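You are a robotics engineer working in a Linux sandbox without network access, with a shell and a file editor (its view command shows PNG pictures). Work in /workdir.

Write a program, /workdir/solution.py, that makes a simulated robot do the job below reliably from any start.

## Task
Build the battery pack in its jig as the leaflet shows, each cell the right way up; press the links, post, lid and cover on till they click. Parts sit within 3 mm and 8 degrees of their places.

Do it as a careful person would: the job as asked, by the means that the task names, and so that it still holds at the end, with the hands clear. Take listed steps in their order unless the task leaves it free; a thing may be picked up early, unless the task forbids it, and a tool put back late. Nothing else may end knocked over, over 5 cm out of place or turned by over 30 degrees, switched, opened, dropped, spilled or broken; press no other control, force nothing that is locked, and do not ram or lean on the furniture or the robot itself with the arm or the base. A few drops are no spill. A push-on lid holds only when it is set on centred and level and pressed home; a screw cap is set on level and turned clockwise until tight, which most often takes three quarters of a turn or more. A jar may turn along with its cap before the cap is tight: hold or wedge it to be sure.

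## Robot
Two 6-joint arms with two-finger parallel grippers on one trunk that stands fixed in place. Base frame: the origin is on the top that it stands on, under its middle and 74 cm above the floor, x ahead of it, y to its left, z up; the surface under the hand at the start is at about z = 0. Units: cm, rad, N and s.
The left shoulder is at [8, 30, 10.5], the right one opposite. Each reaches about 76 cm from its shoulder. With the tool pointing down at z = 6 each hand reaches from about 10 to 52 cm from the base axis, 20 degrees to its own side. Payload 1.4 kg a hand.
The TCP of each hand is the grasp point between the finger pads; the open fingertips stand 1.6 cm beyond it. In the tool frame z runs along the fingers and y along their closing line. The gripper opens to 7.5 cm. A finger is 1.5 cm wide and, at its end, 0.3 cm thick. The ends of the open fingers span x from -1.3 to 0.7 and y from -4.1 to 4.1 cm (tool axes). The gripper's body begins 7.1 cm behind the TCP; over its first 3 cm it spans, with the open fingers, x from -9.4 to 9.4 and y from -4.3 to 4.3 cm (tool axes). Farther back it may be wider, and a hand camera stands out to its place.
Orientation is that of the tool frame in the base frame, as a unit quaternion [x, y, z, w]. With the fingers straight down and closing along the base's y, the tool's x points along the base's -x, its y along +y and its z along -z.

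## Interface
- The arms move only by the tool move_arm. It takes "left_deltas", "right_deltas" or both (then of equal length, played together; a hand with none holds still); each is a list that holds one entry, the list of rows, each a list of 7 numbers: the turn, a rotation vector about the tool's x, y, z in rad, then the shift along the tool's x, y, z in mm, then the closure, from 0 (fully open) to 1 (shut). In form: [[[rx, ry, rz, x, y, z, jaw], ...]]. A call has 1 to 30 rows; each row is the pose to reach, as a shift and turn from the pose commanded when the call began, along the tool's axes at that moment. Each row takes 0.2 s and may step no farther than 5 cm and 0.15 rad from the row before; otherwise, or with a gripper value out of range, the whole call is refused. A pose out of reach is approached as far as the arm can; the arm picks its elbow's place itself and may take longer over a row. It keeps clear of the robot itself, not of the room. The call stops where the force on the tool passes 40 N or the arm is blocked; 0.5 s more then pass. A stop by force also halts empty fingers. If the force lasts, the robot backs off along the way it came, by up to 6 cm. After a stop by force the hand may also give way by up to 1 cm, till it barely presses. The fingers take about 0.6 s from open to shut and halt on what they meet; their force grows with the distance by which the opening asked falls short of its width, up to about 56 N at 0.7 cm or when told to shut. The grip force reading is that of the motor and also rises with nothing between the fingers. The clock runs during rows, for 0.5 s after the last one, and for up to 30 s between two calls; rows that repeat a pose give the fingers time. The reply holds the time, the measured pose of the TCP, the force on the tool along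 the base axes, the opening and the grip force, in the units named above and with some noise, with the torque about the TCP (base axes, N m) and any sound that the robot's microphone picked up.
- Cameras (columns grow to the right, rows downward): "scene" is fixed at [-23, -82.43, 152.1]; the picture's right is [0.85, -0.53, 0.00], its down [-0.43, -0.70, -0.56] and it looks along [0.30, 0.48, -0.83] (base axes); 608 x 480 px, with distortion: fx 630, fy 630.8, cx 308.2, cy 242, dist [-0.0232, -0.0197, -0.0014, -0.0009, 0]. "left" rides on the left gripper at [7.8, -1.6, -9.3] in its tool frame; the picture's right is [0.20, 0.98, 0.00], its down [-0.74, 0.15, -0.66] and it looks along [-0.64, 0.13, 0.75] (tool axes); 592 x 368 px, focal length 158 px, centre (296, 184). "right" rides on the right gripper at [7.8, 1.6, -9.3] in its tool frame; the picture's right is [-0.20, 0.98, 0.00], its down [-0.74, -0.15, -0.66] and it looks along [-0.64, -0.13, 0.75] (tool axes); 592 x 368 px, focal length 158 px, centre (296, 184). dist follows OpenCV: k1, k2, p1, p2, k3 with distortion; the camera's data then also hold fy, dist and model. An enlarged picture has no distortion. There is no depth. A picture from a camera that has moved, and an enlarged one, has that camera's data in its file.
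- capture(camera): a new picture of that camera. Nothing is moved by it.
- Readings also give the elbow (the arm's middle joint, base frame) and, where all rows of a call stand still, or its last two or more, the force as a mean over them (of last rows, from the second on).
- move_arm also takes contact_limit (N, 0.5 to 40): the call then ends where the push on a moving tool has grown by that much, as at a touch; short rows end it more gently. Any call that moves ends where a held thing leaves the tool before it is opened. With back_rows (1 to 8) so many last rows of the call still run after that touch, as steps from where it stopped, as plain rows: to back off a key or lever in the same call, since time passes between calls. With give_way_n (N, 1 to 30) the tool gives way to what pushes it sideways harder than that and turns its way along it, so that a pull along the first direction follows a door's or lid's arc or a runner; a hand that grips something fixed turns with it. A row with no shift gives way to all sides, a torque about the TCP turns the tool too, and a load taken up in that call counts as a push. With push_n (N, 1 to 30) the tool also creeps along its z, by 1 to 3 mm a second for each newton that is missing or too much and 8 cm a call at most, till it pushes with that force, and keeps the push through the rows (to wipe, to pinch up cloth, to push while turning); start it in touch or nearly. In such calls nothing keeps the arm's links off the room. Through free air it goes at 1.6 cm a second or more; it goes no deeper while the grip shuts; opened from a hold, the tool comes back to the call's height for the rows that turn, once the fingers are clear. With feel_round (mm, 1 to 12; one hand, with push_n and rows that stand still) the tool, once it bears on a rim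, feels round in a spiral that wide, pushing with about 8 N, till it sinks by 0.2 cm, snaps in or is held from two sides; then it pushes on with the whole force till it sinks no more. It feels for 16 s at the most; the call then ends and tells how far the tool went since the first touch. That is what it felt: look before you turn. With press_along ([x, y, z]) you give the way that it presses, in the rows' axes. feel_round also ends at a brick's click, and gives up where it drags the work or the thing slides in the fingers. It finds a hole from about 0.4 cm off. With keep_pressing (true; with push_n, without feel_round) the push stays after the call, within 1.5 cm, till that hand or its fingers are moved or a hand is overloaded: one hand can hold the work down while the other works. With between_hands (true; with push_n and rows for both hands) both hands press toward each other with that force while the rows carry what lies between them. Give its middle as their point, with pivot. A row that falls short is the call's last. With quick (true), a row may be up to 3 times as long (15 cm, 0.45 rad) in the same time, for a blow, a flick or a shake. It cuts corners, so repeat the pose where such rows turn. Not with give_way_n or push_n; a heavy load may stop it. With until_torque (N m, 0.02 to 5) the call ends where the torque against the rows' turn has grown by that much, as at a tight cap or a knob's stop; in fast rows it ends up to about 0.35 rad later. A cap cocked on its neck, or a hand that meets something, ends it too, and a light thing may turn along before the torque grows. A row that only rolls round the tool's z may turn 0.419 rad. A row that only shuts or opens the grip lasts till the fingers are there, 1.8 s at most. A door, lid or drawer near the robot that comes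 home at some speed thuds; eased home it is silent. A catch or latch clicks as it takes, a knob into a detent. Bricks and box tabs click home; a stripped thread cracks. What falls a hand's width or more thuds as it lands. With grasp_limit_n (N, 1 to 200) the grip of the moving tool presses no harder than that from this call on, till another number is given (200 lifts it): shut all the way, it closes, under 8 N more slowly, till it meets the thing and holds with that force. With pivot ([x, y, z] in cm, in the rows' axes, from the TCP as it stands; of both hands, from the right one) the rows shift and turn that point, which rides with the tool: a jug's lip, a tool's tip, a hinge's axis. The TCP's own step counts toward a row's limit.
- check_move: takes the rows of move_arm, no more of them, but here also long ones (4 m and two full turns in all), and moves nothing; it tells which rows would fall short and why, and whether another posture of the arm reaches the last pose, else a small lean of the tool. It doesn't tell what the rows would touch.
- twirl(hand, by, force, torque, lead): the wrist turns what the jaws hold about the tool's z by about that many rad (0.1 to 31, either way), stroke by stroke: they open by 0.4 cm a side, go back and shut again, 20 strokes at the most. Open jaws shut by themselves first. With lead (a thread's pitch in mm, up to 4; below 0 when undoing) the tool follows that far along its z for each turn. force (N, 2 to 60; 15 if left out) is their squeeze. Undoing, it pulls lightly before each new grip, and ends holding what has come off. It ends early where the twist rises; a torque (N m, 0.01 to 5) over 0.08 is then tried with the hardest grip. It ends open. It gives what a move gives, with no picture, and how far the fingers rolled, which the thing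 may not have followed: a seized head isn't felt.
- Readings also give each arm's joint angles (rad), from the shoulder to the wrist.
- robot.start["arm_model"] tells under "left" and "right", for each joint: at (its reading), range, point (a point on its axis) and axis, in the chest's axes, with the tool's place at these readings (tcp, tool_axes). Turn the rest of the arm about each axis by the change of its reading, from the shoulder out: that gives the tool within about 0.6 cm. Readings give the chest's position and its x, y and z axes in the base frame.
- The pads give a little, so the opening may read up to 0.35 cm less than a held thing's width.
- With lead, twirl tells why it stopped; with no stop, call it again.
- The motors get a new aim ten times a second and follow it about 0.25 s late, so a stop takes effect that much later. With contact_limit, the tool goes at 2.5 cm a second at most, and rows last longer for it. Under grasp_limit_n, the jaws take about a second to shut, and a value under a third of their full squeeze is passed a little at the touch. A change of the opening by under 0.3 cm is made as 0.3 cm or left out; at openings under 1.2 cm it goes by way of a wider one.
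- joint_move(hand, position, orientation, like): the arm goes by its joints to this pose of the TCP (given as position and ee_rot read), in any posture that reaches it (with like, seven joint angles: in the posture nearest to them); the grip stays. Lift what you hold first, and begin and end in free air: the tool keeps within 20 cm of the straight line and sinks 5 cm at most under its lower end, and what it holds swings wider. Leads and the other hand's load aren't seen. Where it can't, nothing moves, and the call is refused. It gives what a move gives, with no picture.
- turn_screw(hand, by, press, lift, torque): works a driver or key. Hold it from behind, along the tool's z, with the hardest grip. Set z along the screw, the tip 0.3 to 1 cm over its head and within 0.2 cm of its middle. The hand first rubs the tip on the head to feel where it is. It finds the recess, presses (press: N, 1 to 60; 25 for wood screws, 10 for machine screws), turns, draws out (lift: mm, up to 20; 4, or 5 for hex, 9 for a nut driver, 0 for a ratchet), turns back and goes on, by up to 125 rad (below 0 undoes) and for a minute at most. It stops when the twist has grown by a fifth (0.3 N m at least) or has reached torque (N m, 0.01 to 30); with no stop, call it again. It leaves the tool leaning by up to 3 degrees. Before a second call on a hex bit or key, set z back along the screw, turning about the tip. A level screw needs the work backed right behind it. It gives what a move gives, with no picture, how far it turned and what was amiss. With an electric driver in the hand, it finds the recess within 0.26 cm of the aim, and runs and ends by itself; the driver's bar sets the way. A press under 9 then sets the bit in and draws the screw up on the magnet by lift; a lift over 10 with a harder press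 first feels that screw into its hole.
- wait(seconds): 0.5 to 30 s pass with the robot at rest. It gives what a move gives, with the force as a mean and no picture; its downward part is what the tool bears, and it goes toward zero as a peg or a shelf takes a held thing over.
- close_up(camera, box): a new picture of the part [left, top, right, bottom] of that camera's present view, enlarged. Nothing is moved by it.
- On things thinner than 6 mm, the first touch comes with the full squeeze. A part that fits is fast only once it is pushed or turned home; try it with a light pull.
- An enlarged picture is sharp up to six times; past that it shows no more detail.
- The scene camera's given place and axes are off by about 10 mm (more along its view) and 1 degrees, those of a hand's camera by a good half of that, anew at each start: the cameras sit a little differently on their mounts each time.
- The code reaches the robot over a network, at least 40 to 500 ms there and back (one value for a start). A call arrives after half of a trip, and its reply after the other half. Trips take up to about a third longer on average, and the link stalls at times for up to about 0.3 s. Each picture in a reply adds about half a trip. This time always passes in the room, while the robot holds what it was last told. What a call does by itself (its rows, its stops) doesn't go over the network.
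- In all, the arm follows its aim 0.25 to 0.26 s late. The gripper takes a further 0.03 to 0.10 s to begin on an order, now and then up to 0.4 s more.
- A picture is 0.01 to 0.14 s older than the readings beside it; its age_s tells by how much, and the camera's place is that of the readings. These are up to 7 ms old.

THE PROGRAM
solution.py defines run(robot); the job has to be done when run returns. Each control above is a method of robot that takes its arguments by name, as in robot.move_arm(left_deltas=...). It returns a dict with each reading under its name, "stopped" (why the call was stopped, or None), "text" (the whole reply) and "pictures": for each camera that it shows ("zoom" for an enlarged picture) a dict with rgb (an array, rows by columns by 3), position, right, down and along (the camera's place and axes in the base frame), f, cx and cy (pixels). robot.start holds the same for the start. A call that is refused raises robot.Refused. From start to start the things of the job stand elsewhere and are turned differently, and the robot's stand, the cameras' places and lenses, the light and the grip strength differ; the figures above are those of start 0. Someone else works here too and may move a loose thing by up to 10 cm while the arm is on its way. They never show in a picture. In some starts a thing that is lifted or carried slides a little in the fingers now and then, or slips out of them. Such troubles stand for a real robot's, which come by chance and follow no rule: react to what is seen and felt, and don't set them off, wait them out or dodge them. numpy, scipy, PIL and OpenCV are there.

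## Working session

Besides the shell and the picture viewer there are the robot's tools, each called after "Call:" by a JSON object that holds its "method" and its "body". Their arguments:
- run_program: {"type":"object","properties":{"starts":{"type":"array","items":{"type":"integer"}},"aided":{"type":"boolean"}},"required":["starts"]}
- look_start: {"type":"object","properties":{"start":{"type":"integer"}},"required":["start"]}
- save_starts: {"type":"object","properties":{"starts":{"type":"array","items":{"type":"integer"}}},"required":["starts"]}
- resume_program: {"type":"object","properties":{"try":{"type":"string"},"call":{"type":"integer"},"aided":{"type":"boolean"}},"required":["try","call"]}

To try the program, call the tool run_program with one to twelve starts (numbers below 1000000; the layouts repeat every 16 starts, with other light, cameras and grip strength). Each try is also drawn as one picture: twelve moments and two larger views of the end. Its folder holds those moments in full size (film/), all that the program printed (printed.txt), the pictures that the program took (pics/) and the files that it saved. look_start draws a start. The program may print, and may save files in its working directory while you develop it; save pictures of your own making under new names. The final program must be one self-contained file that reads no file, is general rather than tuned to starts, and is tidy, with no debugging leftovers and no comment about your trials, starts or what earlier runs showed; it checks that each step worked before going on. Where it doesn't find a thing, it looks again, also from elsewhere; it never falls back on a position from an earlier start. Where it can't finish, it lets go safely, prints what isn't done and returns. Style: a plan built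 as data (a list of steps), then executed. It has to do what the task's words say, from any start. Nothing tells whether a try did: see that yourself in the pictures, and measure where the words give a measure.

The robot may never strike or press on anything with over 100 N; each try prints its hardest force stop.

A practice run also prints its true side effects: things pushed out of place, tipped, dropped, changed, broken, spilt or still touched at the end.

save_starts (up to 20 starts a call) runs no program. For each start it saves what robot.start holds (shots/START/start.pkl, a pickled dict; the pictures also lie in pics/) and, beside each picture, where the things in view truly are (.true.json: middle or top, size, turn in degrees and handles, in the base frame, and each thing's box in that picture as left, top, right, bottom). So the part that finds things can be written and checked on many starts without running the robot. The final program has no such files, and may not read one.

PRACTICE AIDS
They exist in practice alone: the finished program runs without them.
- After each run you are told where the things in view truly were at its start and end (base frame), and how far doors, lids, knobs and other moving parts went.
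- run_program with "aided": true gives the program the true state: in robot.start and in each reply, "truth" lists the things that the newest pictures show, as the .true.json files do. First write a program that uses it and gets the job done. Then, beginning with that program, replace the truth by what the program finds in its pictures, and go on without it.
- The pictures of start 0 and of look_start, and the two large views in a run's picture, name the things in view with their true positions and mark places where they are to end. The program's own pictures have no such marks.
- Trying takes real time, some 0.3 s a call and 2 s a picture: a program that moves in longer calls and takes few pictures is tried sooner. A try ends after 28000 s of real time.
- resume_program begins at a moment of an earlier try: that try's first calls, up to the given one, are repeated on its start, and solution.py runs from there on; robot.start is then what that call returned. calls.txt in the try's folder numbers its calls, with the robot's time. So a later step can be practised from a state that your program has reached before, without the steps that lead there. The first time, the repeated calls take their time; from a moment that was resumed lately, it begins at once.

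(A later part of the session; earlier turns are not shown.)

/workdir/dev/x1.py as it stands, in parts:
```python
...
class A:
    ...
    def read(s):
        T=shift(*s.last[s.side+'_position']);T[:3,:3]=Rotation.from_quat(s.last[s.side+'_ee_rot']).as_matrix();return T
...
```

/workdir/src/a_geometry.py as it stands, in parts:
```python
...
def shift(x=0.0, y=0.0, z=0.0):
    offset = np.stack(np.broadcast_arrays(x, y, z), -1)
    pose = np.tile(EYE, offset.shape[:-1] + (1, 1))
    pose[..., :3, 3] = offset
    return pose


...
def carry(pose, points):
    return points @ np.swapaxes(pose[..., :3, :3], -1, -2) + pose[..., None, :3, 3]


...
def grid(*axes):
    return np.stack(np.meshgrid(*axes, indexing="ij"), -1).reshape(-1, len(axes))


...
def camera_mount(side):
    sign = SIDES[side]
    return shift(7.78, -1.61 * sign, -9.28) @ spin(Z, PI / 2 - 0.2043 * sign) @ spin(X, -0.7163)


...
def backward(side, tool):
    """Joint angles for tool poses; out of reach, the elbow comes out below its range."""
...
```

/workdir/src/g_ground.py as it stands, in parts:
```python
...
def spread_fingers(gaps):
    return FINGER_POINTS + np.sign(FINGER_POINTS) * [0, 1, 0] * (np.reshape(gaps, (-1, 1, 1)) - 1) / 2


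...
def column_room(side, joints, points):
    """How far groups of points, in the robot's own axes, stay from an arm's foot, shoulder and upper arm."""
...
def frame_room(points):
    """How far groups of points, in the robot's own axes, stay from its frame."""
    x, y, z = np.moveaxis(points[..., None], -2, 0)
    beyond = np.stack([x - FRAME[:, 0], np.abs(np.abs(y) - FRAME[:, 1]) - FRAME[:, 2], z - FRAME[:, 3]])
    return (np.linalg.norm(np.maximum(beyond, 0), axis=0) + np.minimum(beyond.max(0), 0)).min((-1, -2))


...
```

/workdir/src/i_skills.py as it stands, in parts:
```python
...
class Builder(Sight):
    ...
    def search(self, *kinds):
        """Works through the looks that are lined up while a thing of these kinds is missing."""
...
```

```bash
cd /workdir && grep -n "NEXT_MOVE\|TROUBLE\|RECOVER\|ACCOMPLISH\|TEXT" runs/033_start68/out.txt | sed -n '/plus-up cell 4/,/minus-up cell 1 /p' | cut -c1-520
```

```text
307:ACCOMPLISH plus-up cell 4 ============================== cpu 3.7/65
308:NEXT_MOVE right cell (10.78 19.05 0.00 y8.1 t0.0) w2.2 tool [11.51 18.75  4.61] tilt 24  drop 0.00 final False cpu 0.2/65
317:TEXT t: 385.1 / left_position: [24.64, 41.27, 16.9] / left_ee_rot: [-0.275, 0.961, -0.002, 0.001] / left_ft_force: [-0.4, 0.5, -0.1] / left_torque: [-0.04, -0.02, 0.01] / left_finger_gap: 2.81 / left_grip_force: 0.0 / left_joint angles: [-0.55, -0.028, 0.0, 1.677, 1.491, 1.566, 0.007] / left_elbow: [7.1, 30.71, 36.9] / right_position: [10.53, 19.5, 7.14] / right_ee_rot: [0.172, 0.961, 0.049, -0.211] / right_ft_force: [3.5, 5.2, 0.0] / right_torque: [-0.08, 0.03, 0.03] / right_finger_gap: 3.71 / right_grip_force
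319:RECOVER 1
323:NEXT_MOVE right cell (10.67 19.15 0.01 y8.1 t0.0) w2.2 tool [11.31 18.89  4.66] tilt 18  drop 0.00 final False cpu 0.2/67
329:TEXT t: 394.3 / left_position: [24.7, 41.24, 16.87] / left_ee_rot: [-0.271, 0.963, -0.004, 0.0] / left_ft_force: [-1.5, -0.6, -1.1] / left_torque: [0.03, 0.01, -0.02] / left_finger_gap: 2.81 / left_grip_force: 0.1 / left_joint angles: [-0.546, -0.024, 0.0, 1.676, 1.491, 1.564, 0.002] / left_elbow: [7.1, 30.71, 36.9] / right_position: [10.35, 19.33, 6.62] / right_ee_rot: [0.176, 0.971, 0.037, -0.157] / right_ft_force: [1.2, 1.8, 0.6] / right_torque: [-0.02, -0.01, 0.0] / right_finger_gap: 3.71 / right_grip_force
331:TEXT t: 395.3 / left_position: [24.7, 41.24, 16.87] / left_ee_rot: [-0.271, 0.963, -0.003, 0.001] / left_ft_force: [-1.7, -0.8, -1.9] / left_torque: [0.03, -0.04, 0.0] / left_finger_gap: 2.81 / left_grip_force: 0.1 / left_joint angles: [-0.546, -0.024, 0.0, 1.676, 1.491, 1.564, 0.002] / left_elbow: [7.1, 30.71, 36.9] / right_position: [10.35, 19.33, 6.63] / right_ee_rot: [0.176, 0.971, 0.037, -0.157] / right_ft_force: [1.5, 1.6, 0.2] / right_torque: [0.0, -0.04, 0.04] / right_finger_gap: 3.71 / right_grip_force
333:TEXT t: 396.2 / left_position: [24.71, 41.24, 16.87] / left_ee_rot: [-0.271, 0.963, -0.003, 0.001] / left_ft_force: [-1.3, -1.1, -0.6] / left_torque: [0.02, 0.01, 0.0] / left_finger_gap: 2.81 / left_grip_force: 0.1 / left_joint angles: [-0.546, -0.024, 0.0, 1.676, 1.491, 1.564, 0.002] / left_elbow: [7.2, 30.69, 36.9] / right_position: [10.35, 19.33, 6.63] / right_ee_rot: [0.176, 0.971, 0.037, -0.157] / right_ft_force: [0.4, 2.1, 0.4] / right_torque: [0.01, -0.05, 0.03] / right_finger_gap: 3.71 / right_grip_forc
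335:TEXT t: 397.2 / left_position: [24.71, 41.25, 16.87] / left_ee_rot: [-0.271, 0.963, -0.003, 0.001] / left_ft_force: [-1.5, -0.6, -1.0] / left_torque: [0.03, 0.03, 0.02] / left_finger_gap: 2.81 / left_grip_force: 0.0 / left_joint angles: [-0.546, -0.024, 0.0, 1.676, 1.491, 1.564, 0.002] / left_elbow: [7.2, 30.69, 36.9] / right_position: [10.35, 19.33, 6.64] / right_ee_rot: [0.176, 0.971, 0.037, -0.157] / right_ft_force: [1.0, 2.3, -0.8] / right_torque: [-0.01, 0.0, -0.02] / right_finger_gap: 3.71 / right_grip_fo
337:TEXT t: 398.1 / left_position: [24.71, 41.25, 16.87] / left_ee_rot: [-0.271, 0.963, -0.003, 0.001] / left_ft_force: [-1.0, -1.1, -0.9] / left_torque: [0.0, 0.0, 0.02] / left_finger_gap: 2.81 / left_grip_force: 0.2 / left_joint angles: [-0.546, -0.024, 0.0, 1.676, 1.491, 1.564, 0.002] / left_elbow: [7.2, 30.69, 36.9] / right_position: [10.35, 19.33, 6.64] / right_ee_rot: [0.176, 0.971, 0.038, -0.157] / right_ft_force: [1.7, 2.0, 0.1] / right_torque: [0.0, 0.01, 0.0] / right_finger_gap: 3.71 / right_grip_force: 0
339:RECOVER 2
341:TEXT t: 400.0 / left_position: [24.75, 41.32, 16.87] / left_ee_rot: [-0.271, 0.963, -0.003, 0.002] / left_ft_force: [0.5, 0.2, 0.7] / left_torque: [0.02, 0.03, 0.01] / left_finger_gap: 2.81 / left_grip_force: 0.0 / left_joint angles: [-0.548, -0.024, 0.0, 1.676, 1.489, 1.564, 0.002] / left_elbow: [7.08, 30.69, 36.89] / right_position: [10.35, 19.33, 6.65] / right_ee_rot: [0.176, 0.971, 0.038, -0.157] / right_ft_force: [0.9, 2.4, -0.4] / right_torque: [-0.03, 0.0, -0.01] / right_finger_gap: 3.71 / right_grip_for
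344:NEXT_MOVE right cell (10.68 19.14 0.01 y8.1 t0.0) w2.2 tool [11.14 18.95  4.58] tilt 30  drop 0.00 final False cpu 7.8/77
349:TEXT t: 430.4 / left_position: [24.72, 41.29, 16.83] / left_ee_rot: [-0.271, 0.963, -0.003, 0.001] / left_ft_force: [0.3, 1.2, 0.4] / left_torque: [-0.03, 0.01, 0.02] / left_finger_gap: 2.81 / left_grip_force: 0.0 / left_joint angles: [-0.546, -0.024, 0.0, 1.677, 1.489, 1.564, 0.002] / left_elbow: [7.08, 30.69, 36.89] / right_position: [10.3, 19.43, 6.67] / right_ee_rot: [0.948, -0.173, -0.261, -0.054] / right_ft_force: [1.0, 4.2, 0.9] / right_torque: [-0.05, -0.05, 0.04] / right_finger_gap: 3.71 / right_grip_f
351:TEXT t: 431.6 / left_position: [24.72, 41.29, 16.83] / left_ee_rot: [-0.271, 0.963, -0.003, 0.001] / left_ft_force: [0.2, 0.1, 1.0] / left_torque: [0.01, 0.04, -0.01] / left_finger_gap: 2.81 / left_grip_force: 0.1 / left_joint angles: [-0.546, -0.024, 0.0, 1.677, 1.489, 1.564, 0.002] / left_elbow: [7.08, 30.69, 36.89] / right_position: [10.2, 19.45, 6.61] / right_ee_rot: [0.949, -0.17, -0.26, -0.059] / right_ft_force: [0.2, -3.0, -1.1] / right_torque: [0.05, 0.08, -0.04] / right_finger_gap: 3.71 / right_grip_fo
353:TEXT t: 432.5 / left_position: [24.72, 41.29, 16.83] / left_ee_rot: [-0.271, 0.963, -0.003, 0.001] / left_ft_force: [0.8, -0.4, 0.5] / left_torque: [0.03, 0.01, -0.02] / left_finger_gap: 2.81 / left_grip_force: 0.1 / left_joint angles: [-0.546, -0.024, 0.0, 1.677, 1.489, 1.564, 0.002] / left_elbow: [7.08, 30.69, 36.89] / right_position: [10.22, 19.46, 6.63] / right_ee_rot: [0.949, -0.17, -0.26, -0.059] / right_ft_force: [0.6, 0.2, 0.4] / right_torque: [0.06, 0.02, -0.02] / right_finger_gap: 3.71 / right_grip_fo
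355:TEXT t: 433.5 / left_position: [24.72, 41.29, 16.83] / left_ee_rot: [-0.271, 0.963, -0.003, 0.001] / left_ft_force: [1.1, 0.2, 0.0] / left_torque: [-0.02, 0.01, 0.01] / left_finger_gap: 2.81 / left_grip_force: 0.2 / left_joint angles: [-0.546, -0.024, 0.0, 1.677, 1.489, 1.564, 0.002] / left_elbow: [7.08, 30.69, 36.89] / right_position: [10.22, 19.46, 6.63] / right_ee_rot: [0.949, -0.17, -0.26, -0.059] / right_ft_force: [0.3, 1.4, 0.6] / right_torque: [-0.01, 0.04, 0.03] / right_finger_gap: 3.71 / right_grip_for
357:TEXT t: 434.4 / left_position: [24.72, 41.29, 16.83] / left_ee_rot: [-0.271, 0.963, -0.003, 0.001] / left_ft_force: [0.6, 0.2, 0.2] / left_torque: [0.0, 0.01, 0.0] / left_finger_gap: 2.81 / left_grip_force: 0.0 / left_joint angles: [-0.546, -0.024, 0.0, 1.677, 1.489, 1.564, 0.002] / left_elbow: [7.08, 30.69, 36.89] / right_position: [10.21, 19.46, 6.64] / right_ee_rot: [0.949, -0.17, -0.26, -0.059] / right_ft_force: [2.1, 0.7, 0.0] / right_torque: [0.0, 0.04, -0.02] / right_finger_gap: 3.71 / right_grip_force: 
359:TEXT t: 435.3 / left_position: [24.72, 41.29, 16.83] / left_ee_rot: [-0.271, 0.963, -0.003, 0.001] / left_ft_force: [-0.4, 0.0, 0.0] / left_torque: [0.03, 0.0, 0.01] / left_finger_gap: 2.81 / left_grip_force: 0.0 / left_joint angles: [-0.546, -0.024, 0.0, 1.677, 1.489, 1.564, 0.002] / left_elbow: [7.08, 30.69, 36.89] / right_position: [10.21, 19.46, 6.64] / right_ee_rot: [0.949, -0.17, -0.26, -0.06] / right_ft_force: [0.6, 1.5, -1.0] / right_torque: [0.02, 0.0, 0.02] / right_finger_gap: 3.71 / right_grip_force:
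361:RECOVER 3
363:TEXT t: 437.2 / left_position: [24.72, 41.3, 16.82] / left_ee_rot: [-0.271, 0.963, -0.003, 0.001] / left_ft_force: [-0.6, -0.2, -1.4] / left_torque: [0.03, -0.02, -0.01] / left_finger_gap: 2.81 / left_grip_force: 0.0 / left_joint angles: [-0.548, -0.024, 0.0, 1.677, 1.489, 1.564, 0.002] / left_elbow: [7.2, 30.71, 36.92] / right_position: [10.21, 19.46, 6.65] / right_ee_rot: [0.949, -0.17, -0.26, -0.06] / right_ft_force: [0.7, 1.1, -0.8] / right_torque: [0.02, 0.04, -0.06] / right_finger_gap: 3.71 / right_grip_f
366:NEXT_MOVE left cell (10.64 19.18 0.01 y8.1 t0.1) w2.2 tool [10.75 18.4   4.62] tilt 24  drop 0.00 final False cpu 5.7/83
375:TEXT t: 469.0 / left_position: [8.03, 17.59, 6.91] / left_ee_rot: [0.642, 0.745, 0.092, -0.158] / left_ft_force: [-0.1, -1.1, 1.5] / left_torque: [0.01, 0.02, -0.01] / left_finger_gap: 3.71 / left_grip_force: 0.0 / left_joint angles: [1.368, -0.01, 0.0, 2.19, 1.326, 1.524, -0.061] / left_elbow: [6.3, 28.31, 36.88] / left hand out of reach, approached as far as the arm can: row 1 (row 1: the arm would meet the robot's body; short by 0.3 cm and 0.0 rad) / right_position: [24.81, -41.5, 16.78] / right_ee_rot: [0.2
377:RECOVER 4
381:NEXT_MOVE right cell (10.76 19.17 0.02 y8.1 t0.1) w2.2 tool [11.66 18.81  4.53] tilt 36  drop 0.00 final False cpu 6.3/92
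389:TEXT t: 500.6 / left_position: [24.65, 41.57, 16.71] / left_ee_rot: [-0.274, 0.962, 0.001, -0.009] / left_ft_force: [0.1, 0.0, -1.3] / left_torque: [-0.02, -0.01, -0.02] / left_finger_gap: 3.71 / left_grip_force: 0.0 / left_joint angles: [-0.552, -0.007, 0.0, 1.669, 1.497, 1.578, 0.003] / left_elbow: [7.6, 31.01, 36.91] / right_position: [10.49, 19.13, 7.54] / right_ee_rot: [0.17, 0.934, 0.06, -0.31] / right_ft_force: [-0.1, -1.7, -0.1] / right_torque: [-0.02, 0.01, 0.01] / right_finger_gap: 3.71 / right_grip_f
391:RECOVER 5
395:NEXT_MOVE left cell (10.60 19.13 0.03 y8.1 t0.2) w2.2 tool [10.89 18.76  4.73] tilt 6  drop 0.00 final False cpu 6.9/101
408:NEXT_MOVE left cell (10.83 19.11 2.88 y-52.3 t0.2) w2.2 tool [18.02 -2.49  4.88] tilt 5 (17.50 -2.50 0.00 y0.0 t0.0) drop 0.00 final False cpu 8.4/112
416:NEXT_MOVE right cell (17.50 -2.50 0.00 y0.0 t0.0) w2.2 tool [17.68 -2.6   4.68] tilt 12  drop 0.00 final False cpu 0.2/113
428:RECOVER 6
432:NEXT_MOVE right cell (17.49 -2.40 -0.00 y-0.0 t0.0) w2.2 tool [17.7  -2.4   4.68] tilt 12  drop 0.00 final False cpu 0.2/116
438:NEXT_MOVE right cell (10.86 -6.68 0.00 y5.0 t0.0) w2.2 tool [11.03 -6.56  4.68] tilt 12  drop 0.00 final False cpu 0.4/119
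449:NEXT_MOVE right cell (11.00 -6.69 2.93 y35.3 t0.6) w2.2 tool [ 27.96 -14.62   5.23] tilt 12 (27.94 -14.50 0.65 y-81.6 t0.1) drop 0.00 final True cpu 0.1/122
470:ACCOMPLISH plus-up cell 5 ============================== cpu 58.4/123
471:NEXT_MOVE left cell (33.65 8.60 4.58 y172.9 t180.0) w2.2 tool [33.59  8.52  4.98] tilt 6  drop 0.00 final False cpu 0.3/123
484:NEXT_MOVE left cell (33.62 8.86 7.37 y-127.7 t179.7) w2.2 tool [28.75 -3.47  6.81] tilt 6 (28.94 -3.43 4.93 y98.4 t179.9) drop 1.45 final True cpu 0.2/126
508:ACCOMPLISH minus-up cell 1 ============================== cpu 4.9/128
```

```bash
cd /workdir && awk '/ACCOMPLISH terminal post/{f=1} f' runs/033_start77/out.txt | grep -v "^  M.* \(jig\|rack\|sensor stand\)" | cut -c1-200 | head -90
```

```text
ACCOMPLISH terminal post ============================== cpu 22.5/142
NEXT_MOVE right lid (34.20 -71.94 -0.00 y177.6 t0.1) w5.8 tool [ 33.87 -71.93   3.14] tilt 20  drop 0.00 final False cpu 0.0/142
  P r t1020.9 n26 [ 33.77 -72.18  10.24] off [-1.74 -0.18 -3.65] w F [ 1. -2.  1.] g3.20 
  P r t1022.4 n1 [ 33.8  -72.25  10.41] off [ 0.97 -0.01 -4.53] c F [ 3. -4.  1.] g7.20 
VIEW missing  cpu 0.5/142
  M 250 r lid e0.90 p0.87 OK (34.29 -72.06 0.08 y177.7 t0.2) step [ 0.18 -0.08  0.15 -0.82  1.15  0.81]
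  M 251 r lid e0.56 p0.52 -- (32.19 -71.98 0.09 y177.5 t0.2) step [ 0.15  0.02  7.21 -0.21  2.71  0.9 ]
  M 252 r lid e0.67 p0.46 OK (34.29 -72.07 0.07 y-2.3 t0.2) step [-0.16  0.14 -0.65 -1.08  0.73  0.71]
  P r t1026.8 n2 [ 34.05 -72.     6.2 ] off [1.06 0.15 0.6 ] w F [-3.  6. -2.] g7.20 
  P r t1028.5 n5 [ 33.78 -72.     5.13] off [-1.7   0.21 19.88] w F [-0.  1. -0.] g7.20 stopped in row 3 (right hand): TOUCH's line, as far along as t
  P r t1029.8 n2 [ 33.9  -71.95   4.95] off [-0.44  0.71 18.03] w F [-1.  3. -2.] g7.20 stopped in row 2 (right hand): TOUCH's line, as far along as t
RECOVER 2
  P l t1031.0 n1 [22.47 43.99 17.36] off [0.97 0.74 0.03] c F [2. 0. 0.] g0.00 
  P r t1032.1 n1 [ 33.9  -71.96   4.95] off [ 0.01 -0.1   0.1 ] c F [-0.  2. -2.] g7.20 
  P r t1033.3 n1 [ 34.02 -72.14   8.68] off [ 0.68 -0.52  6.68] w F [-2.  6. -2.] g7.20 
NEXT_MOVE right lid (34.28 -72.04 0.00 y177.7 t0.1) w5.8 tool [ 30.12 -71.86   3.19] tilt 10  drop 0.00 final False cpu 0.0/144
  P r t1034.5 n1 [ 34.06 -72.16   8.75] off [ 0.   -0.31 -4.73] c F [-1.  2. -1.] g7.20 
  P r t1046.5 n49 [ 30.1  -72.51  10.02] off [ 1.17 -0.07  5.78] c F [-1.  4.  0.] g7.20 
  P r t1047.7 n1 [ 30.1  -72.52   9.93] off [2.   0.26 6.27] c F [ 0.  1. -0.] g7.20 
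VIEW missing  cpu 0.4/145
  M 253 r lid e0.86 p0.52 OK (34.17 -72.09 -0.05 y177.6 t0.2) step [-0.04 -0.04 -0.07  1.15  0.62 -0.48]
  M 254 r lid e0.83 p0.60 OK (34.11 -72.11 -0.19 y-2.5 t0.3) step [  0.16   0.24  -3.36 -10.25   1.14  -1.85]
  M 255 r lid e0.83 p0.59 OK (34.11 -72.11 -0.19 y-2.5 t0.3) step [ 0.07  0.28 20.67 -8.81 -5.68 -1.86]
  M 256 r lid e0.94 p0.53 OK (34.18 -72.11 -0.11 y177.8 t0.1) step [-0.11 -0.05 -3.1   9.56 -1.19 -1.06]
  P r t1051.9 n2 [ 30.17 -71.91   5.89] off [ 0.12  0.61 -2.82] w F [-1.  3. -2.] g7.20 
  P r t1054.1 n4 [ 30.18 -71.98   3.11] off [ 0.28 -0.13 -0.62] w F [0. 0. 1.] g7.20 
  P r t1056.1 n1 [ 30.21 -72.01   3.08] off [ 2.06 -1.27  6.98] c F [ 0. -0.  2.] g5.68 
  P r t1058.0 n5 [ 30.22 -71.81   5.75] off [ 0.17  2.07 -3.31] w F [-1.  0. -2.] g5.68 
  M 257 r lid e0.97 p0.50 OK (34.33 -71.91 2.65 y177.6 t0.8) step [ 0.06  0.54  0.28 -0.32 -0.39  0.44]
NEXT_MOVE right lid (34.33 -71.91 2.65 y177.6 t0.8) w5.8 tool [ 34.7  -34.43   5.86] tilt 10 (33.88 -30.38 2.77 y-78.8 t0.1) drop 0.00 final True cpu 0.0/146
  P r t1067.9 n34 [ 34.66 -34.63  13.26] off [ 0.16 -2.53  1.7 ] c F [ 1. -1.  2.] g5.68 
  M 258 r base e0.00 p0.00 -- (33.88 -30.38 0.37 y-78.8 t0.1) step [-0. -0. -0.  0. -0.  0.]
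  M 260 r lid e0.95 p0.52 OK (33.89 -30.63 10.13 y-78.1 t0.7) step [-0.16  0.24  0.24 -0.11  0.09  0.07]
  P r t1071.7 n1 [ 34.68 -34.55  13.17] off [ 0.04 -1.19  0.7 ] w F [ 2. -2. -0.] g5.68 
  P r t1072.8 n1 [ 34.65 -34.35  13.01] off [-0.28  0.83 -0.95] w F [-1. -1. -1.] g5.68 
  P r t1074.5 n4 [ 34.74 -34.47  12.27] off [ 0.66 -0.43  0.6 ] w F [-0.  0.  0.] g5.68 
  P r t1076.2 n4 [ 34.7  -34.34  11.44] off [ 0.22  0.95 -0.31] w F [ 1. -1.  0.] g5.68 
  P r t1077.9 n4 [ 34.68 -34.53  10.69] off [ 0.01 -0.96  0.49] w F [0. 1. 0.] g5.68 
  P r t1079.2 n2 [ 34.69 -34.42  10.02] off [0.17 0.07 1.3 ] w F [ 2. -2.  0.] g5.68 
  P r t1081.0 n4 [ 34.76 -34.48   9.27] off [ 0.86 -0.48  0.57] w F [-1. -0.  0.] g5.68 
  P r t1082.7 n4 [ 34.73 -34.47   8.7 ] off [ 0.53 -0.42  2.26] w F [ 0. -1.  1.] g5.68 
  P r t1084.4 n4 [ 34.66 -34.37   7.81] off [-0.18  0.65 -0.9 ] w F [ 1. -0.  0.] g5.68 
  P r t1085.7 n2 [ 34.67 -34.51   6.93] off [-0.05 -0.83 -0.83] w F [2. 0. 1.] g5.68 
  P r t1087.4 n4 [ 34.69 -34.34   6.14] off [0.2  0.86 0.15] w F [ 2. -1.  1.] g5.68 
EASE lid 0.27 in
  P r t1088.7 n2 [ 34.71 -34.39   5.99] off [0.33 0.41 7.21] c F [ 2. -2.  3.] g5.68 
  P r t1090.0 n2 [ 34.75 -34.35   5.89] off [ 0.71  0.83 12.2 ] c F [ 1. -2.  8.] g5.68 
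  P r t1091.3 n2 [ 34.72 -34.37   5.8 ] off [ 0.45  0.56 17.32] c F [ 2. -4. 11.] g5.68 
  P r t1092.7 n2 [ 34.67 -34.36   5.72] off [-0.07  0.68 22.58] c F [ 3. -6. 14.] g5.68 
  P r t1094.0 n2 [ 34.66 -34.33   5.69] off [-0.19  0.98 28.26] c F [ 2. -6. 18.] g5.68 
  P r t1095.3 n2 [ 34.64 -34.34   5.65] off [-0.38  0.89 33.83] c F [ 2. -7. 22.] g5.68 
  P r t1096.6 n2 [ 34.5  -34.31   5.5 ] off [-1.79  1.24 38.36] c F [ 2. -7. 25.] g5.68 
  P r t1098.0 n2 [ 34.45 -34.3    5.43] off [-2.29  1.34 43.59] c F [-0. -7. 28.] g5.68 
  P r t1099.2 n2 [ 34.43 -34.31   5.38] off [-2.48  1.25 49.16] c F [-0. -7. 32.] g5.68 
  P r t1100.6 n2 [ 34.39 -34.29   5.11] off [-2.88  1.36 52.41] c F [-0. -8. 34.] g5.68 
  P r t1103.3 n9 [ 34.51 -34.35   5.9 ] off [ -1.62   0.8  -77.03] w F [-0. -1.  4.] g5.68 
  P r t1107.0 n14 [ 34.59 -34.34  13.8 ] off [-1.65  0.63  0.59] c F [-1.  0. -2.] g5.68 
RECOVER 3
  P l t1108.1 n1 [22.34 43.98 17.32] off [-1.01  0.07 -0.32] c F [-1. -1. -1.] g0.00 
  P r t1109.2 n1 [ 34.61 -34.32  13.81] off [0.19 0.2  0.1 ] c F [-2.  1. -1.] g5.68 
NEXT_MOVE right lid (33.87 -30.28 10.69 y-79.2 t0.4) w5.8 tool [ 34.67 -34.43   5.87] tilt 9 (33.89 -30.38 2.77 y-78.8 t0.1) drop 0.00 final True cpu 0.0/148
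  P r t1110.9 n3 [ 34.66 -34.73  13.33] off [-0.19 -3.   -2.67] w F [ 3. -1.  1.] g5.68 
  M 261 r base e0.00 p0.00 -- (33.89 -30.38 0.37 y-78.8 t0.1) step [-0. -0. -0.  0. -0.  0.]
  M 263 r lid e0.97 p0.45 OK (33.94 -30.66 10.33 y-79.0 t0.8) step [-0.04  0.24 -0.16 -0.08 -0.04  0.39]
  P r t1114.5 n1 [ 34.66 -34.43  13.31] off [-0.33 -0.09  2.32] w F [ 2. -2.  0.] g5.68 
  P r t1115.6 n1 [ 34.72 -34.37  13.06] off [ 0.24  0.52 -0.2 ] w F [0. 1. 2.] g5.68 
  P r t1117.3 n4 [ 34.77 -34.36  12.15] off [ 0.8   0.57 -1.11] w F [-0. -0. -0.] g5.68 
  P r t1118.8 n2 [ 34.84 -34.41  11.43] off [1.45 0.07 0.77] w F [ 4. -2.  1.] g5.68 
  P r t1120.5 n4 [ 34.76 -34.52  10.77] off [ 0.67 -1.    1.48] w F [ 0. -0. -0.] g5.68 
  P r t1122.2 n4 [ 34.77 -34.35   9.89] off [ 0.83  0.69 -0.81] w F [-0.  1. -0.] g5.68 
  P r t1124.0 n4 [ 34.75 -34.41   9.01] off [ 0.63  0.15 -0.86] w F [ 0. -0.  0.] g5.68 
  P r t1125.3 n2 [ 34.75 -34.39   8.17] off [ 0.56  0.3  -0.35] w F [ 0. -0. -0.] g5.68 
  P r t1127.0 n4 [ 34.72 -34.4    7.22] off [ 0.24  0.23 -1.5 ] w F [0. 0. 1.] g5.68 
  P r t1128.3 n2 [ 34.71 -34.4    6.31] off [ 0.2   0.19 -1.08] w F [1. 0. 1.] g5.68 
  P r t1129.4 n1 [ 34.71 -34.32   6.11] off [0.23 0.98 1.14] w F [ 2. -1.  0.] g5.68 
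EASE lid 0.26 in
  P r t1130.8 n2 [ 34.84 -34.29   6.  ] off [1.49 1.32 7.51] c F [ 2. -3.  4.] g5.68 
  P r t1132.1 n2 [ 34.83 -34.28   5.91] off [ 1.38  1.44 12.66] c F [ 2. -4.  8.] g5.68 
  P r t1133.4 n2 [ 34.76 -34.3    5.79] off [ 0.64  1.17 17.48] c F [ 2. -5. 12.] g5.68 
  P r t1134.8 n2 [ 34.75 -34.34   5.69] off [ 0.55  0.78 22.46] c F [ 2. -7. 15.] g5.68  heard: snap
  P r t1136.5 n4 [ 34.68 -34.33   5.87] off [-0.68  0.17  1.74] c F [ 0. -2.  1.] g5.68 
  P r t1137.8 n1 [ 34.73 -34.17   5.88] off [-0.18  1.74  1.83] c F [-2. -1.  0.] g6.38 
  P r t1139.7 n5 [ 34.64 -34.15   9.04] off [-0.84  0.19  1.65] w F [-0. -0. -2.] g6.38 
  P r t1140.8 n1 [ 34.68 -34.15  11.88] off [ 0.35 -0.04  0.18] w F [-2.  0. -2.] g6.38 
  M 264 r base e0.00 p0.00 -- (33.89 -30.38 0.38 y-78.8 t0.1) step [ 0.  0.  0. -0.  0.  0.]
  M 266 r lid e0.97 p0.75 OK (33.85 -30.36 2.81 y-79.0 t0.8) step [-0.11  0.71 -0.16 -0.34 -0.39  0.27]
INSPECT lid cpu 1.1/150
ACCOMPLISH lid ============================== cpu 8.8/150
NEXT_MOVE right cover (18.80 -41.37 0.00 y36.6 t0.0) w3.1 tool [ 18.8  -41.37   2.3 ] tilt 0  drop 0.00 final False cpu 0.0/150
  P r t1145.0 n1 [ 34.58 -34.33  11.88] off [-0.04  0.52 -4.31] c F [ 1. -1. -1.] g4.58 
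```

```bash
cd /workdir && grep -h "^TEXT" runs/033_*/out.txt | grep -o "\(left\|right\) hand out of reach[^/]*" | cut -c1-230 | sed 's/[0-9]\+\.[0-9]*/#/g; s/rows\? [0-9, to-]*//g' | sort | uniq -c | sort -rn | head; grep -n "^TEXT" runs/033_start68/out.txt | sed 's/left_position.*left_elbow[^/]*//' | grep -o "^[0-9]*\|right_position[^/]*\|right_ee_rot[^/]*\|hand out of reach[^/]*" | paste -sd' ' | sed 's/ \([0-9]\{3\}\) right_pos/\n\1 right_pos/g' | cut -c1-330; sed -n 308,320p runs/033_start68/out.txt | cut -c1-200
```

```text
     15 right hand out of reach, approached as far as the arm can: (: the arm would meet the robot's body; short by # cm and # rad) 
      7 left hand out of reach, approached as far as the arm can: (: the arm would meet the robot's body; short by # cm and # rad) 
317 right_position: [10.53, 19.5, 7.14]  right_ee_rot: [0.172, 0.961, 0.049, -0.211]  hand out of reach, approached as far as the arm can: row 3 (row 3: the arm would meet the robot's body; short by 0.6 cm and 0.0 rad) 
329 right_position: [10.35, 19.33, 6.62]  right_ee_rot: [0.176, 0.971, 0.037, -0.157]  hand out of reach, approached as far as the arm can: row 4 (row 4: the arm would meet the robot's body; short by 0.7 cm and 0.0 rad) 
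331 right_position: [10.35, 19.33, 6.63]  right_ee_rot: [0.176, 0.971, 0.037, -0.157]  hand out of reach, approached as far as the arm can: row 1 (row 1: the arm would meet the robot's body; short by 1.3 cm and 0.017 rad) 
333 right_position: [10.35, 19.33, 6.63]  right_ee_rot: [0.176, 0.971, 0.037, -0.157]  hand out of reach, approached as far as the arm can: row 1 (row 1: the arm would meet the robot's body; short by 1.3 cm and 0.017 rad) 
335 right_position: [10.35, 19.33, 6.64]  right_ee_rot: [0.176, 0.971, 0.037, -0.157]  hand out of reach, approached as far as the arm can: row 1 (row 1: the arm would meet the robot's body; short by 1.3 cm and 0.017 rad) 
337 right_position: [10.35, 19.33, 6.64]  right_ee_rot: [0.176, 0.971, 0.038, -0.157]  hand out of reach, approached as far as the arm can: row 1 (row 1: the arm would meet the robot's body; short by 1.3 cm and 0.017 rad) 
341 right_position: [10.35, 19.33, 6.65]  right_ee_rot: [0.176, 0.971, 0.038, -0.157]  hand out of reach, approached as far as the arm can: row 1 (row 1: the arm would meet the robot's body; short by 0.7 cm and 0.0 rad) 
349 right_position: [10.3, 19.43, 6.67]  right_ee_rot: [0.948, -0.173, -0.261, -0.054]  hand out of reach, approached as far as the arm can: row 3 (row 3: the arm would meet the robot's body; short by 0.7 cm and 0.0 rad) 
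351 right_position: [10.2, 19.45, 6.61]  right_ee_rot: [0.949, -0.17, -0.26, -0.059]  hand out of reach, approached as far as the arm can: row 2 (row 2: the arm would meet the robot's body; short by 0.8 cm and 0.017 rad) 
353 right_position: [10.22, 19.46, 6.63]  right_ee_rot: [0.949, -0.17, -0.26, -0.059]  hand out of reach, approached as far as the arm can: row 1 (row 1: the arm would meet the robot's body; short by 1.7 cm and 0.017 rad) 
355 right_position: [10.22, 19.46, 6.63]  right_ee_rot: [0.949, -0.17, -0.26, -0.059]  hand out of reach, approached as far as the arm can: row 1 (row 1: the arm would meet the robot's body; short by 1.7 cm and 0.017 rad) 
357 right_position: [10.21, 19.46, 6.64]  right_ee_rot: [0.949, -0.17, -0.26, -0.059]  hand out of reach, approached as far as the arm can: row 1 (row 1: the arm would meet the robot's body; short by 1.7 cm and 0.017 rad) 
359 right_position: [10.21, 19.46, 6.64]  right_ee_rot: [0.949, -0.17, -0.26, -0.06]  hand out of reach, approached as far as the arm can: row 1 (row 1: the arm would meet the robot's body; short by 1.7 cm and 0.017 rad) 
363 right_position: [10.21, 19.46, 6.65]  right_ee_rot: [0.949, -0.17, -0.26, -0.06]  hand out of reach, approached as far as the arm can: row 1 (row 1: the arm would meet the robot's body; short by 0.7 cm and 0.0 rad)  375 hand out of reach, approached as far as the arm can: row 1 (row 1: the arm would meet the robot's body; sh
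389 right_position: [10.49, 19.13, 7.54]  right_ee_rot: [0.17, 0.934, 0.06, -0.31]  hand out of reach, approached as far as the arm can: row 3 (row 3: the arm would meet the robot's body; short by 1.2 cm and 0.0 rad) 
620 right_position: [24.87, -41.6, 17.22]  right_ee_rot: [0.272, 0.962, 0.0, 0.005] 
NEXT_MOVE right cell (10.78 19.05 0.00 y8.1 t0.0) w2.2 tool [11.51 18.75  4.61] tilt 24  drop 0.00 final False cpu 0.2/65
  P r t373.8 n1 [ 30.11 -11.75  13.3 ] off [-1.61  0.51 -3.86] c F [-1.  1. -1.] g2.81 
  P r t378.5 n18 [11.51 18.83 11.98] off [0.59 0.71 1.43] w F [-1. -5. -2.] g2.81 
  P r t380.0 n1 [11.56 18.84 12.03] off [ 2.86 -0.67  5.01] c F [-0.  1.  0.] g3.71 
  M 130 r cell e0.94 p0.79 OK (10.63 19.21 0.16 y8.1 t0.2) step [ 0.23 -0.    0.04 -1.21  1.84  1.6 ]
  M 131 r cell e0.10 p0.70 -- (8.95 21.20 4.28 y-174.1 t180.0) step [ 0.   -0.   -0.    0.09 -0.08  0.02]
VIEW missing  cpu 1.2/67
  M 132 r cell e0.94 p0.85 OK (10.66 19.16 0.07 y8.1 t0.1) step [ 0.03 -0.05  0.01  0.01  0.1   0.63]
  P r t383.7 n2 [11.38 19.02  7.73] off [-0.13  1.7   1.06] w F [1. 3. 0.] g3.71 
TEXT t: 385.1 / left_position: [24.64, 41.27, 16.9] / left_ee_rot: [-0.275, 0.961, -0.002, 0.001] / left_ft_force: [-0.4, 0.5, -0.1] / left_torque: [-0.04, -0.02, 0.01] / left_finger_gap: 2.81 / left_
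  P r t385.1 n5 [11.38 18.98  6.27] off [-0.2   1.25 16.47] w F [4. 5. 0.] g3.71 
RECOVER 1
  P l t386.0 n1 [25.43 40.12 17.02] off [-1.1  -0.49 -0.74] c F [-1. -1. -2.] g2.81 
```

```bash
cd /workdir && awk '/ACCOMPLISH link 4/{f=1} /ACCOMPLISH terminal post/{f=0} f' runs/033_start65/out.txt | grep -v "^  M.* \(jig\|rack\|sensor stand\)" | sed 's/^TEXT.*\(hand out of reach[^/]*\).*/TEXT \1/' | cut -c1-200 | head -70
```

```text
ACCOMPLISH link 4 ============================== cpu 3.5/129
NEXT_MOVE left post (9.88 -15.58 1.00 y-167.3 t90.0) w2.6 tool [  6.74 -16.29   2.24] tilt 10  drop 0.00 final False cpu 9.4/139
  P l t901.8 n1 [23.42 42.57 17.44] off [ 0.85  0.76 -0.56] c F [ 1.  0. -0.] g2.22 
  P r t910.7 n36 [ 26.33 -41.51  17.1 ] off [ 1.74  1.41 -3.  ] c F [-1.  1. -2.] g2.22 
  P l t919.5 n35 [  6.44 -16.29   9.56] off [-0.36  0.78  7.59] c F [ 0. -3.  2.] g2.22 
  P l t920.6 n1 [  6.35 -16.28   9.43] off [0.41 0.25 6.  ] c F [-0.  1. -0.] g4.11 
VIEW missing  cpu 0.4/140
  M 230 l post e0.89 p0.96 OK (9.77 -15.56 1.00 y-167.5 t89.9) step [-0.21  0.16  0.04 -0.02  0.46  1.06]
  M 231 l post e0.89 p0.96 OK (9.77 -15.56 1.00 y-167.5 t89.8) step [18.43  0.17  0.02 -0.09  4.88  1.82]
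  M 232 l post e0.05 p0.40 -- (7.85 -16.78 0.00 y62.5 t0.0) step [-0.01  0.   -0.36 -2.24 -1.98  0.  ]
  P l t923.8 n2 [  6.62 -16.18   5.25] off [-0.26  0.78  0.14] w F [ 0. -0.  0.] g4.11 
  P l t925.8 n5 [  6.4  -15.73   2.68] off [-2.45  5.3   4.42] w F [1. 1. 2.] g4.11 
  P l t926.8 n1 [  6.39 -15.75   2.56] off [-2.52  5.11  3.23] w F [0. 2. 3.] g4.09 
  P l t927.6 n1 [  6.39 -15.75   2.37] off [-2.57  5.04  1.27] w F [0. 3. 4.] g4.09 
TEXT hand out of reach, approached as far as the arm can: row 1 (row 1: the arm would meet the robot's body; short by 0.7 cm and 0.017 rad) 
  P l t928.6 n1 [  6.39 -15.76   2.37] off [-2.57  4.94  1.27] w F [-0.  2.  4.] g4.09 
TEXT hand out of reach, approached as far as the arm can: row 1 (row 1: the arm would meet the robot's body; short by 1.2 cm and 0.035 rad) 
  P l t929.5 n1 [  6.39 -15.76   2.37] off [-2.57  4.94  1.27] w F [1. 2. 4.] g4.09 
RECOVER 1
  P l t930.4 n1 [  6.32 -15.76   2.37] off [-0.64  0.06  0.02] c F [1. 2. 4.] g4.09 
  P l t931.3 n1 [  6.69 -16.07   3.73] off [  3.71  -3.13 -16.38] w F [-0.  0. -2.] g4.11 
  P r t932.3 n1 [ 26.4  -41.5   17.15] off [0.71 0.11 0.52] c F [ 0.  1. -1.] g2.22 
NEXT_MOVE left post (9.79 -15.56 1.00 y-167.4 t90.0) w2.6 tool [  6.81 -16.22   2.2 ] tilt 20  drop 0.00 final False cpu 7.5/148
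  P l t957.5 n76 [  6.88 -16.94   9.03] off [ 3.42 -5.45 -0.51] c F [-1.  1.  1.] g4.11 
VIEW missing  cpu 0.2/149
  M 233 l post e0.68 p0.97 OK (9.82 -15.61 1.02 y-168.1 t89.8) step [-0.61  0.14  0.08  0.18 -0.58 -0.19]
  M 234 l post e0.26 p0.51 -- (8.89 -15.86 0.05 y12.0 t0.3) step [-0.25  0.   -3.08  0.76  1.32  0.47]
  M 235 l post e0.08 p0.51 -- (7.87 -17.68 1.01 y84.9 t90.0) step [-3.15 -0.   -0.01 -0.03 -0.22  0.49]
  P l t960.9 n2 [  6.94 -16.36   4.97] off [ 0.98 -1.41 -2.33] w F [-2.  7. -2.] g4.11 
  P l t962.8 n4 [  6.86 -15.6    2.4 ] off [0.21 6.22 1.98] w F [-1.  1.  1.] g4.11 
  P l t963.6 n1 [  6.84 -15.62   2.38] off [-0.    6.02  1.8 ] w F [-1.  4.  2.] g4.11 
TEXT hand out of reach, approached as far as the arm can: row 1 (row 1: the arm would meet the robot's body; short by 0.4 cm and 0.017 rad) 
  P l t964.5 n1 [  6.84 -15.62   2.38] off [0.01 6.02 1.81] w F [-1.  3.  2.] g4.11 
TEXT hand out of reach, approached as far as the arm can: row 1 (row 1: the arm would meet the robot's body; short by 1.3 cm and 0.035 rad) 
  P l t965.4 n1 [  6.84 -15.62   2.38] off [0.01 6.02 1.81] w F [-0.  3.  2.] g4.11 
TEXT hand out of reach, approached as far as the arm can: row 1 (row 1: the arm would meet the robot's body; short by 1.2 cm and 0.035 rad) 
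  P l t966.3 n1 [  6.84 -15.63   2.38] off [0.01 5.92 1.8 ] w F [0. 3. 2.] g4.11 
RECOVER 2
TEXT hand out of reach, approached as far as the arm can: row 1 (row 1: the arm would meet the robot's body; short by 0.4 cm and 0.017 rad) 
  P l t967.2 n1 [  6.84 -15.63   2.38] off [0. 0. 0.] c F [0. 4. 2.] g4.11 
  P l t968.2 n1 [  7.16 -16.2    4.53] off [ 3.21 -5.69 -8.53] w F [ 0.  4. -2.] g4.11 
  P r t969.1 n1 [ 26.35 -41.52  17.13] off [-0.51 -0.21 -0.22] c F [-1.  1. -1.] g2.22 
NEXT_MOVE left post (9.83 -15.59 1.00 y-168.0 t89.9) w4.4 tool [  9.51 -15.65   2.24] tilt 10  drop 0.00 final False cpu 6.9/157
  P l t977.0 n1 [  7.2  -16.28   4.65] off [-0.17 -1.55 -9.49] c F [-1.  1. -2.] g4.11 
  P l t994.1 n73 [  9.33 -15.73   8.65] off [ 0.03 -1.71 -0.81] c F [ 0. -2.  1.] g4.11 
  P l t995.2 n1 [  9.36 -15.81   8.64] off [ 1.25 -2.7   4.09] c F [ 1. -1. -0.] g5.92 
VIEW missing  cpu 0.4/158
  M 236 l post e0.89 p0.96 OK (9.75 -15.58 1.05 y-168.2 t89.7) step [-0.13  0.24  0.05  0.41  0.27  0.71]
  M 237 l post e0.09 p0.35 -- (8.05 -16.53 -0.01 y64.0 t0.0) step [-0.01  0.03  1.    0.97 -3.01 -0.06]
  M 238 l post e0.11 p0.46 -- (7.78 -16.55 0.01 y75.4 t0.0) step [ -0.02   0.04 -10.6   -3.11  -1.85   0.11]
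  P l t998.7 n1 [  9.49 -15.8    5.16] off [ 0.23 -1.73 -0.86] w F [-2.  6. -1.] g5.92 
  P l t1000.7 n5 [  9.55 -15.87   2.46] off [ 0.85 -2.45  2.14] w F [ 0. -1.  2.] g5.92 
  P l t1001.6 n1 [  9.34 -15.69   2.28] off [-1.23 -0.62  0.35] w F [ 1. -3.  2.] g5.92 
  P l t1003.2 n1 [  9.29 -15.56   2.15] off [ 0.77 -2.24  6.27] c F [1. 1. 0.] g4.29 
  P l t1005.1 n5 [  9.5  -15.56   4.98] off [ 2.1  -0.01 -1.66] w F [ 0. -0. -2.] g4.29 
  M 239 l post e0.83 p0.97 OK (9.94 -15.45 3.84 y-167.2 t89.3) step [ 0.84  0.39 -0.31 -0.11  0.1   0.24]
NEXT_MOVE left post (9.94 -15.45 3.84 y-167.2 t89.3) w4.4 tool [ 13.67 -14.5    2.16] tilt 10 (13.20 -14.50 1.01 y-0.0 t90.0) drop 0.00 final False cpu 8.2/168
  P l t1032.3 n80 [ 13.47 -14.49   5.17] off [-0.84 -1.28  7.07] c F [-1.  2.  1.] g4.29 
  M 240 l post e0.87 p0.95 OK (12.98 -14.50 3.98 y-0.4 t89.7) step [-0.2   0.16  0.36 -0.44  0.09 -0.22]
  P l t1034.4 n4 [ 13.69 -14.47   2.87] off [-0.05  0.09  0.69] w F [1. 0. 1.] g4.29 
  P l t1036.1 n5 [ 13.64 -14.63   2.18] off [-0.56 -1.51  2.35] w F [-1. -0.  1.] g4.29 
  P l t1037.0 n1 [ 13.72 -14.63   2.23] off [0.81 0.02 0.45] c F [-0. -2.  0.] g4.29 
  P l t1038.6 n1 [ 13.71 -14.65   2.18] off [ 0.72 -0.18 -0.03] c F [-1. -3.  0.] g4.99 
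  P l t1040.3 n5 [ 13.81 -14.83   5.21] off [ 1.05 -1.82  0.27] w F [ 0.  0. -1.] g4.99 
NEXT_MOVE right post (13.20 -14.50 1.01 y-0.0 t90.0) w2.6 tool [ 17.1  -14.5    2.13] tilt 30  drop 0.00 final False cpu 0.1/169
  P r t1041.3 n1 [ 26.38 -41.57  17.19] off [-0.19 -0.62  0.38] c F [-1. -0. -1.] g2.22 
  P l t1054.8 n58 [23.67 42.4  17.26] off [ 2.29  0.53 -0.78] c F [ 1. -0.  2.] g4.99 
  P r t1058.8 n16 [ 17.96 -14.44   9.29] off [-1.54  0.29  0.07] w F [1. 1. 2.] g2.22 
  P r t1059.8 n1 [ 17.92 -14.49   9.21] off [ 0.95 -0.87  2.35] c F [-1.  1.  1.] g4.11 
VIEW missing  cpu 0.4/170
```

```bash
cd /workdir && cat > tmp/k1.py <<'E'
exec(open('/workdir/dev/common.py').read())
seen=set()
for f in sorted(glob.glob('runs/033_*/out.txt')+glob.glob('runs/029_*/out.txt')):
    for l in open(f):
        if not l.startswith('TEXT') or "robot's body" not in l: continue
        side=re.search(r'(left|right) hand out',l).group(1);oth='left' if side=='right' else 'right'
        g=lambda k:eval(re.search(k+r': (\[[^\]]*\]|[-\d.]+)',l).group(1))
        def pose(s):
            T=shift(*g(s+'_position'));T[:3,:3]=Rotation.from_quat(g(s+'_ee_rot')).as_matrix();return T
        T=pose(side);key=(f,side,tuple(np.round(T[:3,3]*2)))
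        if key in seen: continue
        seen.add(key)
        q=backward(side,T)[None];qo=backward(oth,pose(oth));gap=g(side+'_finger_gap')
        fingers=carry(T[None],spread_fingers(gap));body=carry(T[None],np.r_[grid(np.linspace(-9.4, -0.2, 5), np.linspace(-4.8, 4.8, 5), [-7.1, -9, -12]),carry(camera_mount(side), grid([-1.6, 0, 1.6], [-2, 0, 2], [-0.2, 0.6]))])
        allp=np.concatenate([fingers,body],1)
        k=np.argmin([frame_room(p[None]) for p in fingers[0]])
        print(f[5:16],side,T[:3,3].round(1),'x',T[:3,0].round(1),'z',T[:3,2].round(1),'own %.1f other %.1f fing %.1f body %.1f'%(column_room(side,q,allp)[0]-.5,column_room(oth,qo,allp)[0],frame_room(fingers)[0]-1.6,frame_room(body)[0]),fingers[0,k].round(1),re.search(r'short by [\d.]+',l).group(0))
E
python3 tmp/k1.py
```

```text
029_start68 left [ 8.7 17.4  8. ] x [ 0.9  0.2 -0.4] z [-0.3 -0.2 -0.9] own 1.7 other 39.5 fing 0.4 body 10.0 [ 8.2 19.4  6.1] short by 1.1
029_start68 left [ 7.9 18.   7. ] x [-0.7  0.7 -0.3] z [ 0.2 -0.3 -0.9] own 0.6 other 37.8 fing -0.0 body 6.6 [ 9.1 19.2  5.1] short by 0.7
029_start68 left [ 7.5 17.6  8. ] x [-0.9 -0.3 -0.2] z [ 0.2 -0.  -1. ] own 1.5 other 39.6 fing 0.4 body 10.2 [ 6.7 19.4  6.2] short by 0.4
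029_start68 right [ 9.9 19.2  7.9] x [ 0.2 -0.8 -0.5] z [-0.2  0.5 -0.9] own 25.9 other 5.3 fing 0.7 body 10.0 [ 8.1 18.9  6.2] short by 0.6
029_start68 right [10.5 19.6  7.3] x [ 0.5 -0.5 -0.7] z [-0.5  0.5 -0.7] own 26.5 other 5.0 fing 0.5 body 10.8 [ 8.6 18.8  5.8] short by 0.7
029_start68 right [ 9.7 19.5  8.2] x [0.9 0.3 0.2] z [ 0.2  0.1 -1. ] own 20.3 other 3.9 fing 0.8 body 9.0 [ 8.8 21.6  6.6] short by 0.4
029_start68 left [ 8.  18.   6.7] x [-0.7  0.7 -0.3] z [ 0.2 -0.3 -0.9] own 0.6 other 37.7 fing -0.0 body 6.3 [ 9.2 19.2  4.9] short by 0.7
029_start68 right [10.  19.2  8.3] x [-0.2 -0.8 -0.5] z [ 0.1  0.5 -0.9] own 26.3 other 4.2 fing 0.7 body 7.7 [ 8.  20.   6.6] short by 0.8
029_start68 right [10.5 19.4  6.4] x [ 0.6 -0.5 -0.6] z [-0.4  0.4 -0.8] own 25.4 other 4.5 fing 0.1 body 10.2 [ 8.2 19.   5.5] short by 0.9
029_start71 left [ 6.  17.2  7.8] x [-0.8  0.5 -0.1] z [ 0.1 -0.1 -1. ] own 1.9 other 35.8 fing 0.3 body 10.0 [ 6.7 19.3  6. ] short by 0.8
029_start71 right [ 5.5 17.9  8.2] x [ 0.7 -0.4 -0.6] z [-0.5  0.3 -0.8] own 24.2 other 5.1 fing 0.6 body 10.2 [ 6.3 19.9  6.5] short by 0.4
029_start71 left [ 5.9 17.2  6.2] x [-0.5  0.9 -0.1] z [ 0.  -0.1 -1. ] own 0.9 other 34.2 fing 0.1 body 7.8 [ 7.5 18.5  4.5] short by 1.0
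029_start71 left [ 5.8 16.9  4.9] x [-0.5  0.9 -0.1] z [ 0.  -0.1 -1. ] own 0.6 other 34.1 fing 0.1 body 6.8 [ 7.7 18.6  5. ] short by 0.4
029_start71 left [13.7 30.7  7.7] x [-0.7 -0.5  0.5] z [-0.4 -0.3 -0.9] own -0.1 other 53.1 fing 2.4 body 10.8 [11.4 31.6  6.5] short by 0.5
029_start71 left [13.8 30.7  7.6] x [-0.7 -0.5  0.5] z [-0.4 -0.3 -0.9] own -0.1 other 53.1 fing 2.3 body 10.8 [11.4 31.5  6.5] short by 0.5
029_start71 left [13.8 31.   7.7] x [-0.7 -0.5  0.5] z [-0.4 -0.3 -0.9] own -0.0 other 53.2 fing 2.4 body 10.9 [11.4 31.8  6.5] short by 0.6
029_start71 left [13.6 30.8  7.6] x [-0.7 -0.5  0.5] z [-0.4 -0.3 -0.9] own -0.1 other 53.1 fing 2.2 body 10.7 [11.3 31.7  6.4] short by 0.5
029_start71 left [13.9 30.9  8. ] x [-0.7 -0.5  0.5] z [-0.4 -0.3 -0.9] own 0.0 other 53.2 fing 2.7 body 11.2 [11.6 31.8  6.8] short by 0.6
033_start65 left [  6.9 -14.1   3. ] x [-1.  -0.2  0.2] z [-0.2  0.  -1. ] own 21.9 other 7.6 fing 1.3 body 5.6 [  7.4 -17.7   5.8] short by 0.7
033_start65 left [  7.6 -13.7   3.1] x [ 0.9  0.2 -0.3] z [-0.3 -0.  -0.9] own 21.5 other 7.2 fing 1.6 body 6.1 [  5.9 -17.1   4.9] short by 0.4
033_start68 right [10.5 19.5  7.1] x [-0.9  0.3  0.4] z [-0.4  0.2 -0.9] own 21.0 other 4.3 fing 0.9 body 10.8 [10.  21.7  6. ] short by 0.6
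033_start68 right [10.4 19.3  6.6] x [-0.9  0.3  0.3] z [-0.3  0.1 -0.9] own 20.9 other 4.2 fing 0.5 body 10.2 [10.  21.5  5.3] short by 0.7
033_start68 right [10.2 19.4  6.6] x [ 0.8 -0.3 -0.5] z [-0.5  0.2 -0.9] own 20.7 other 3.3 fing 0.4 body 10.2 [ 9.6 21.7  5.6] short by 0.8
033_start68 left [ 8.  17.6  6.9] x [-0.1  0.9  0.4] z [-0.1  0.3 -0.9] own 1.6 other 30.9 fing 0.6 body 5.3 [ 9.6 19.   5.5] short by 0.3
033_start68 right [10.5 19.1  7.5] x [-0.8  0.3  0.6] z [-0.6  0.2 -0.8] own 20.8 other 5.5 fing 1.3 body 11.2 [10.  21.3  6.5] short by 1.2
```

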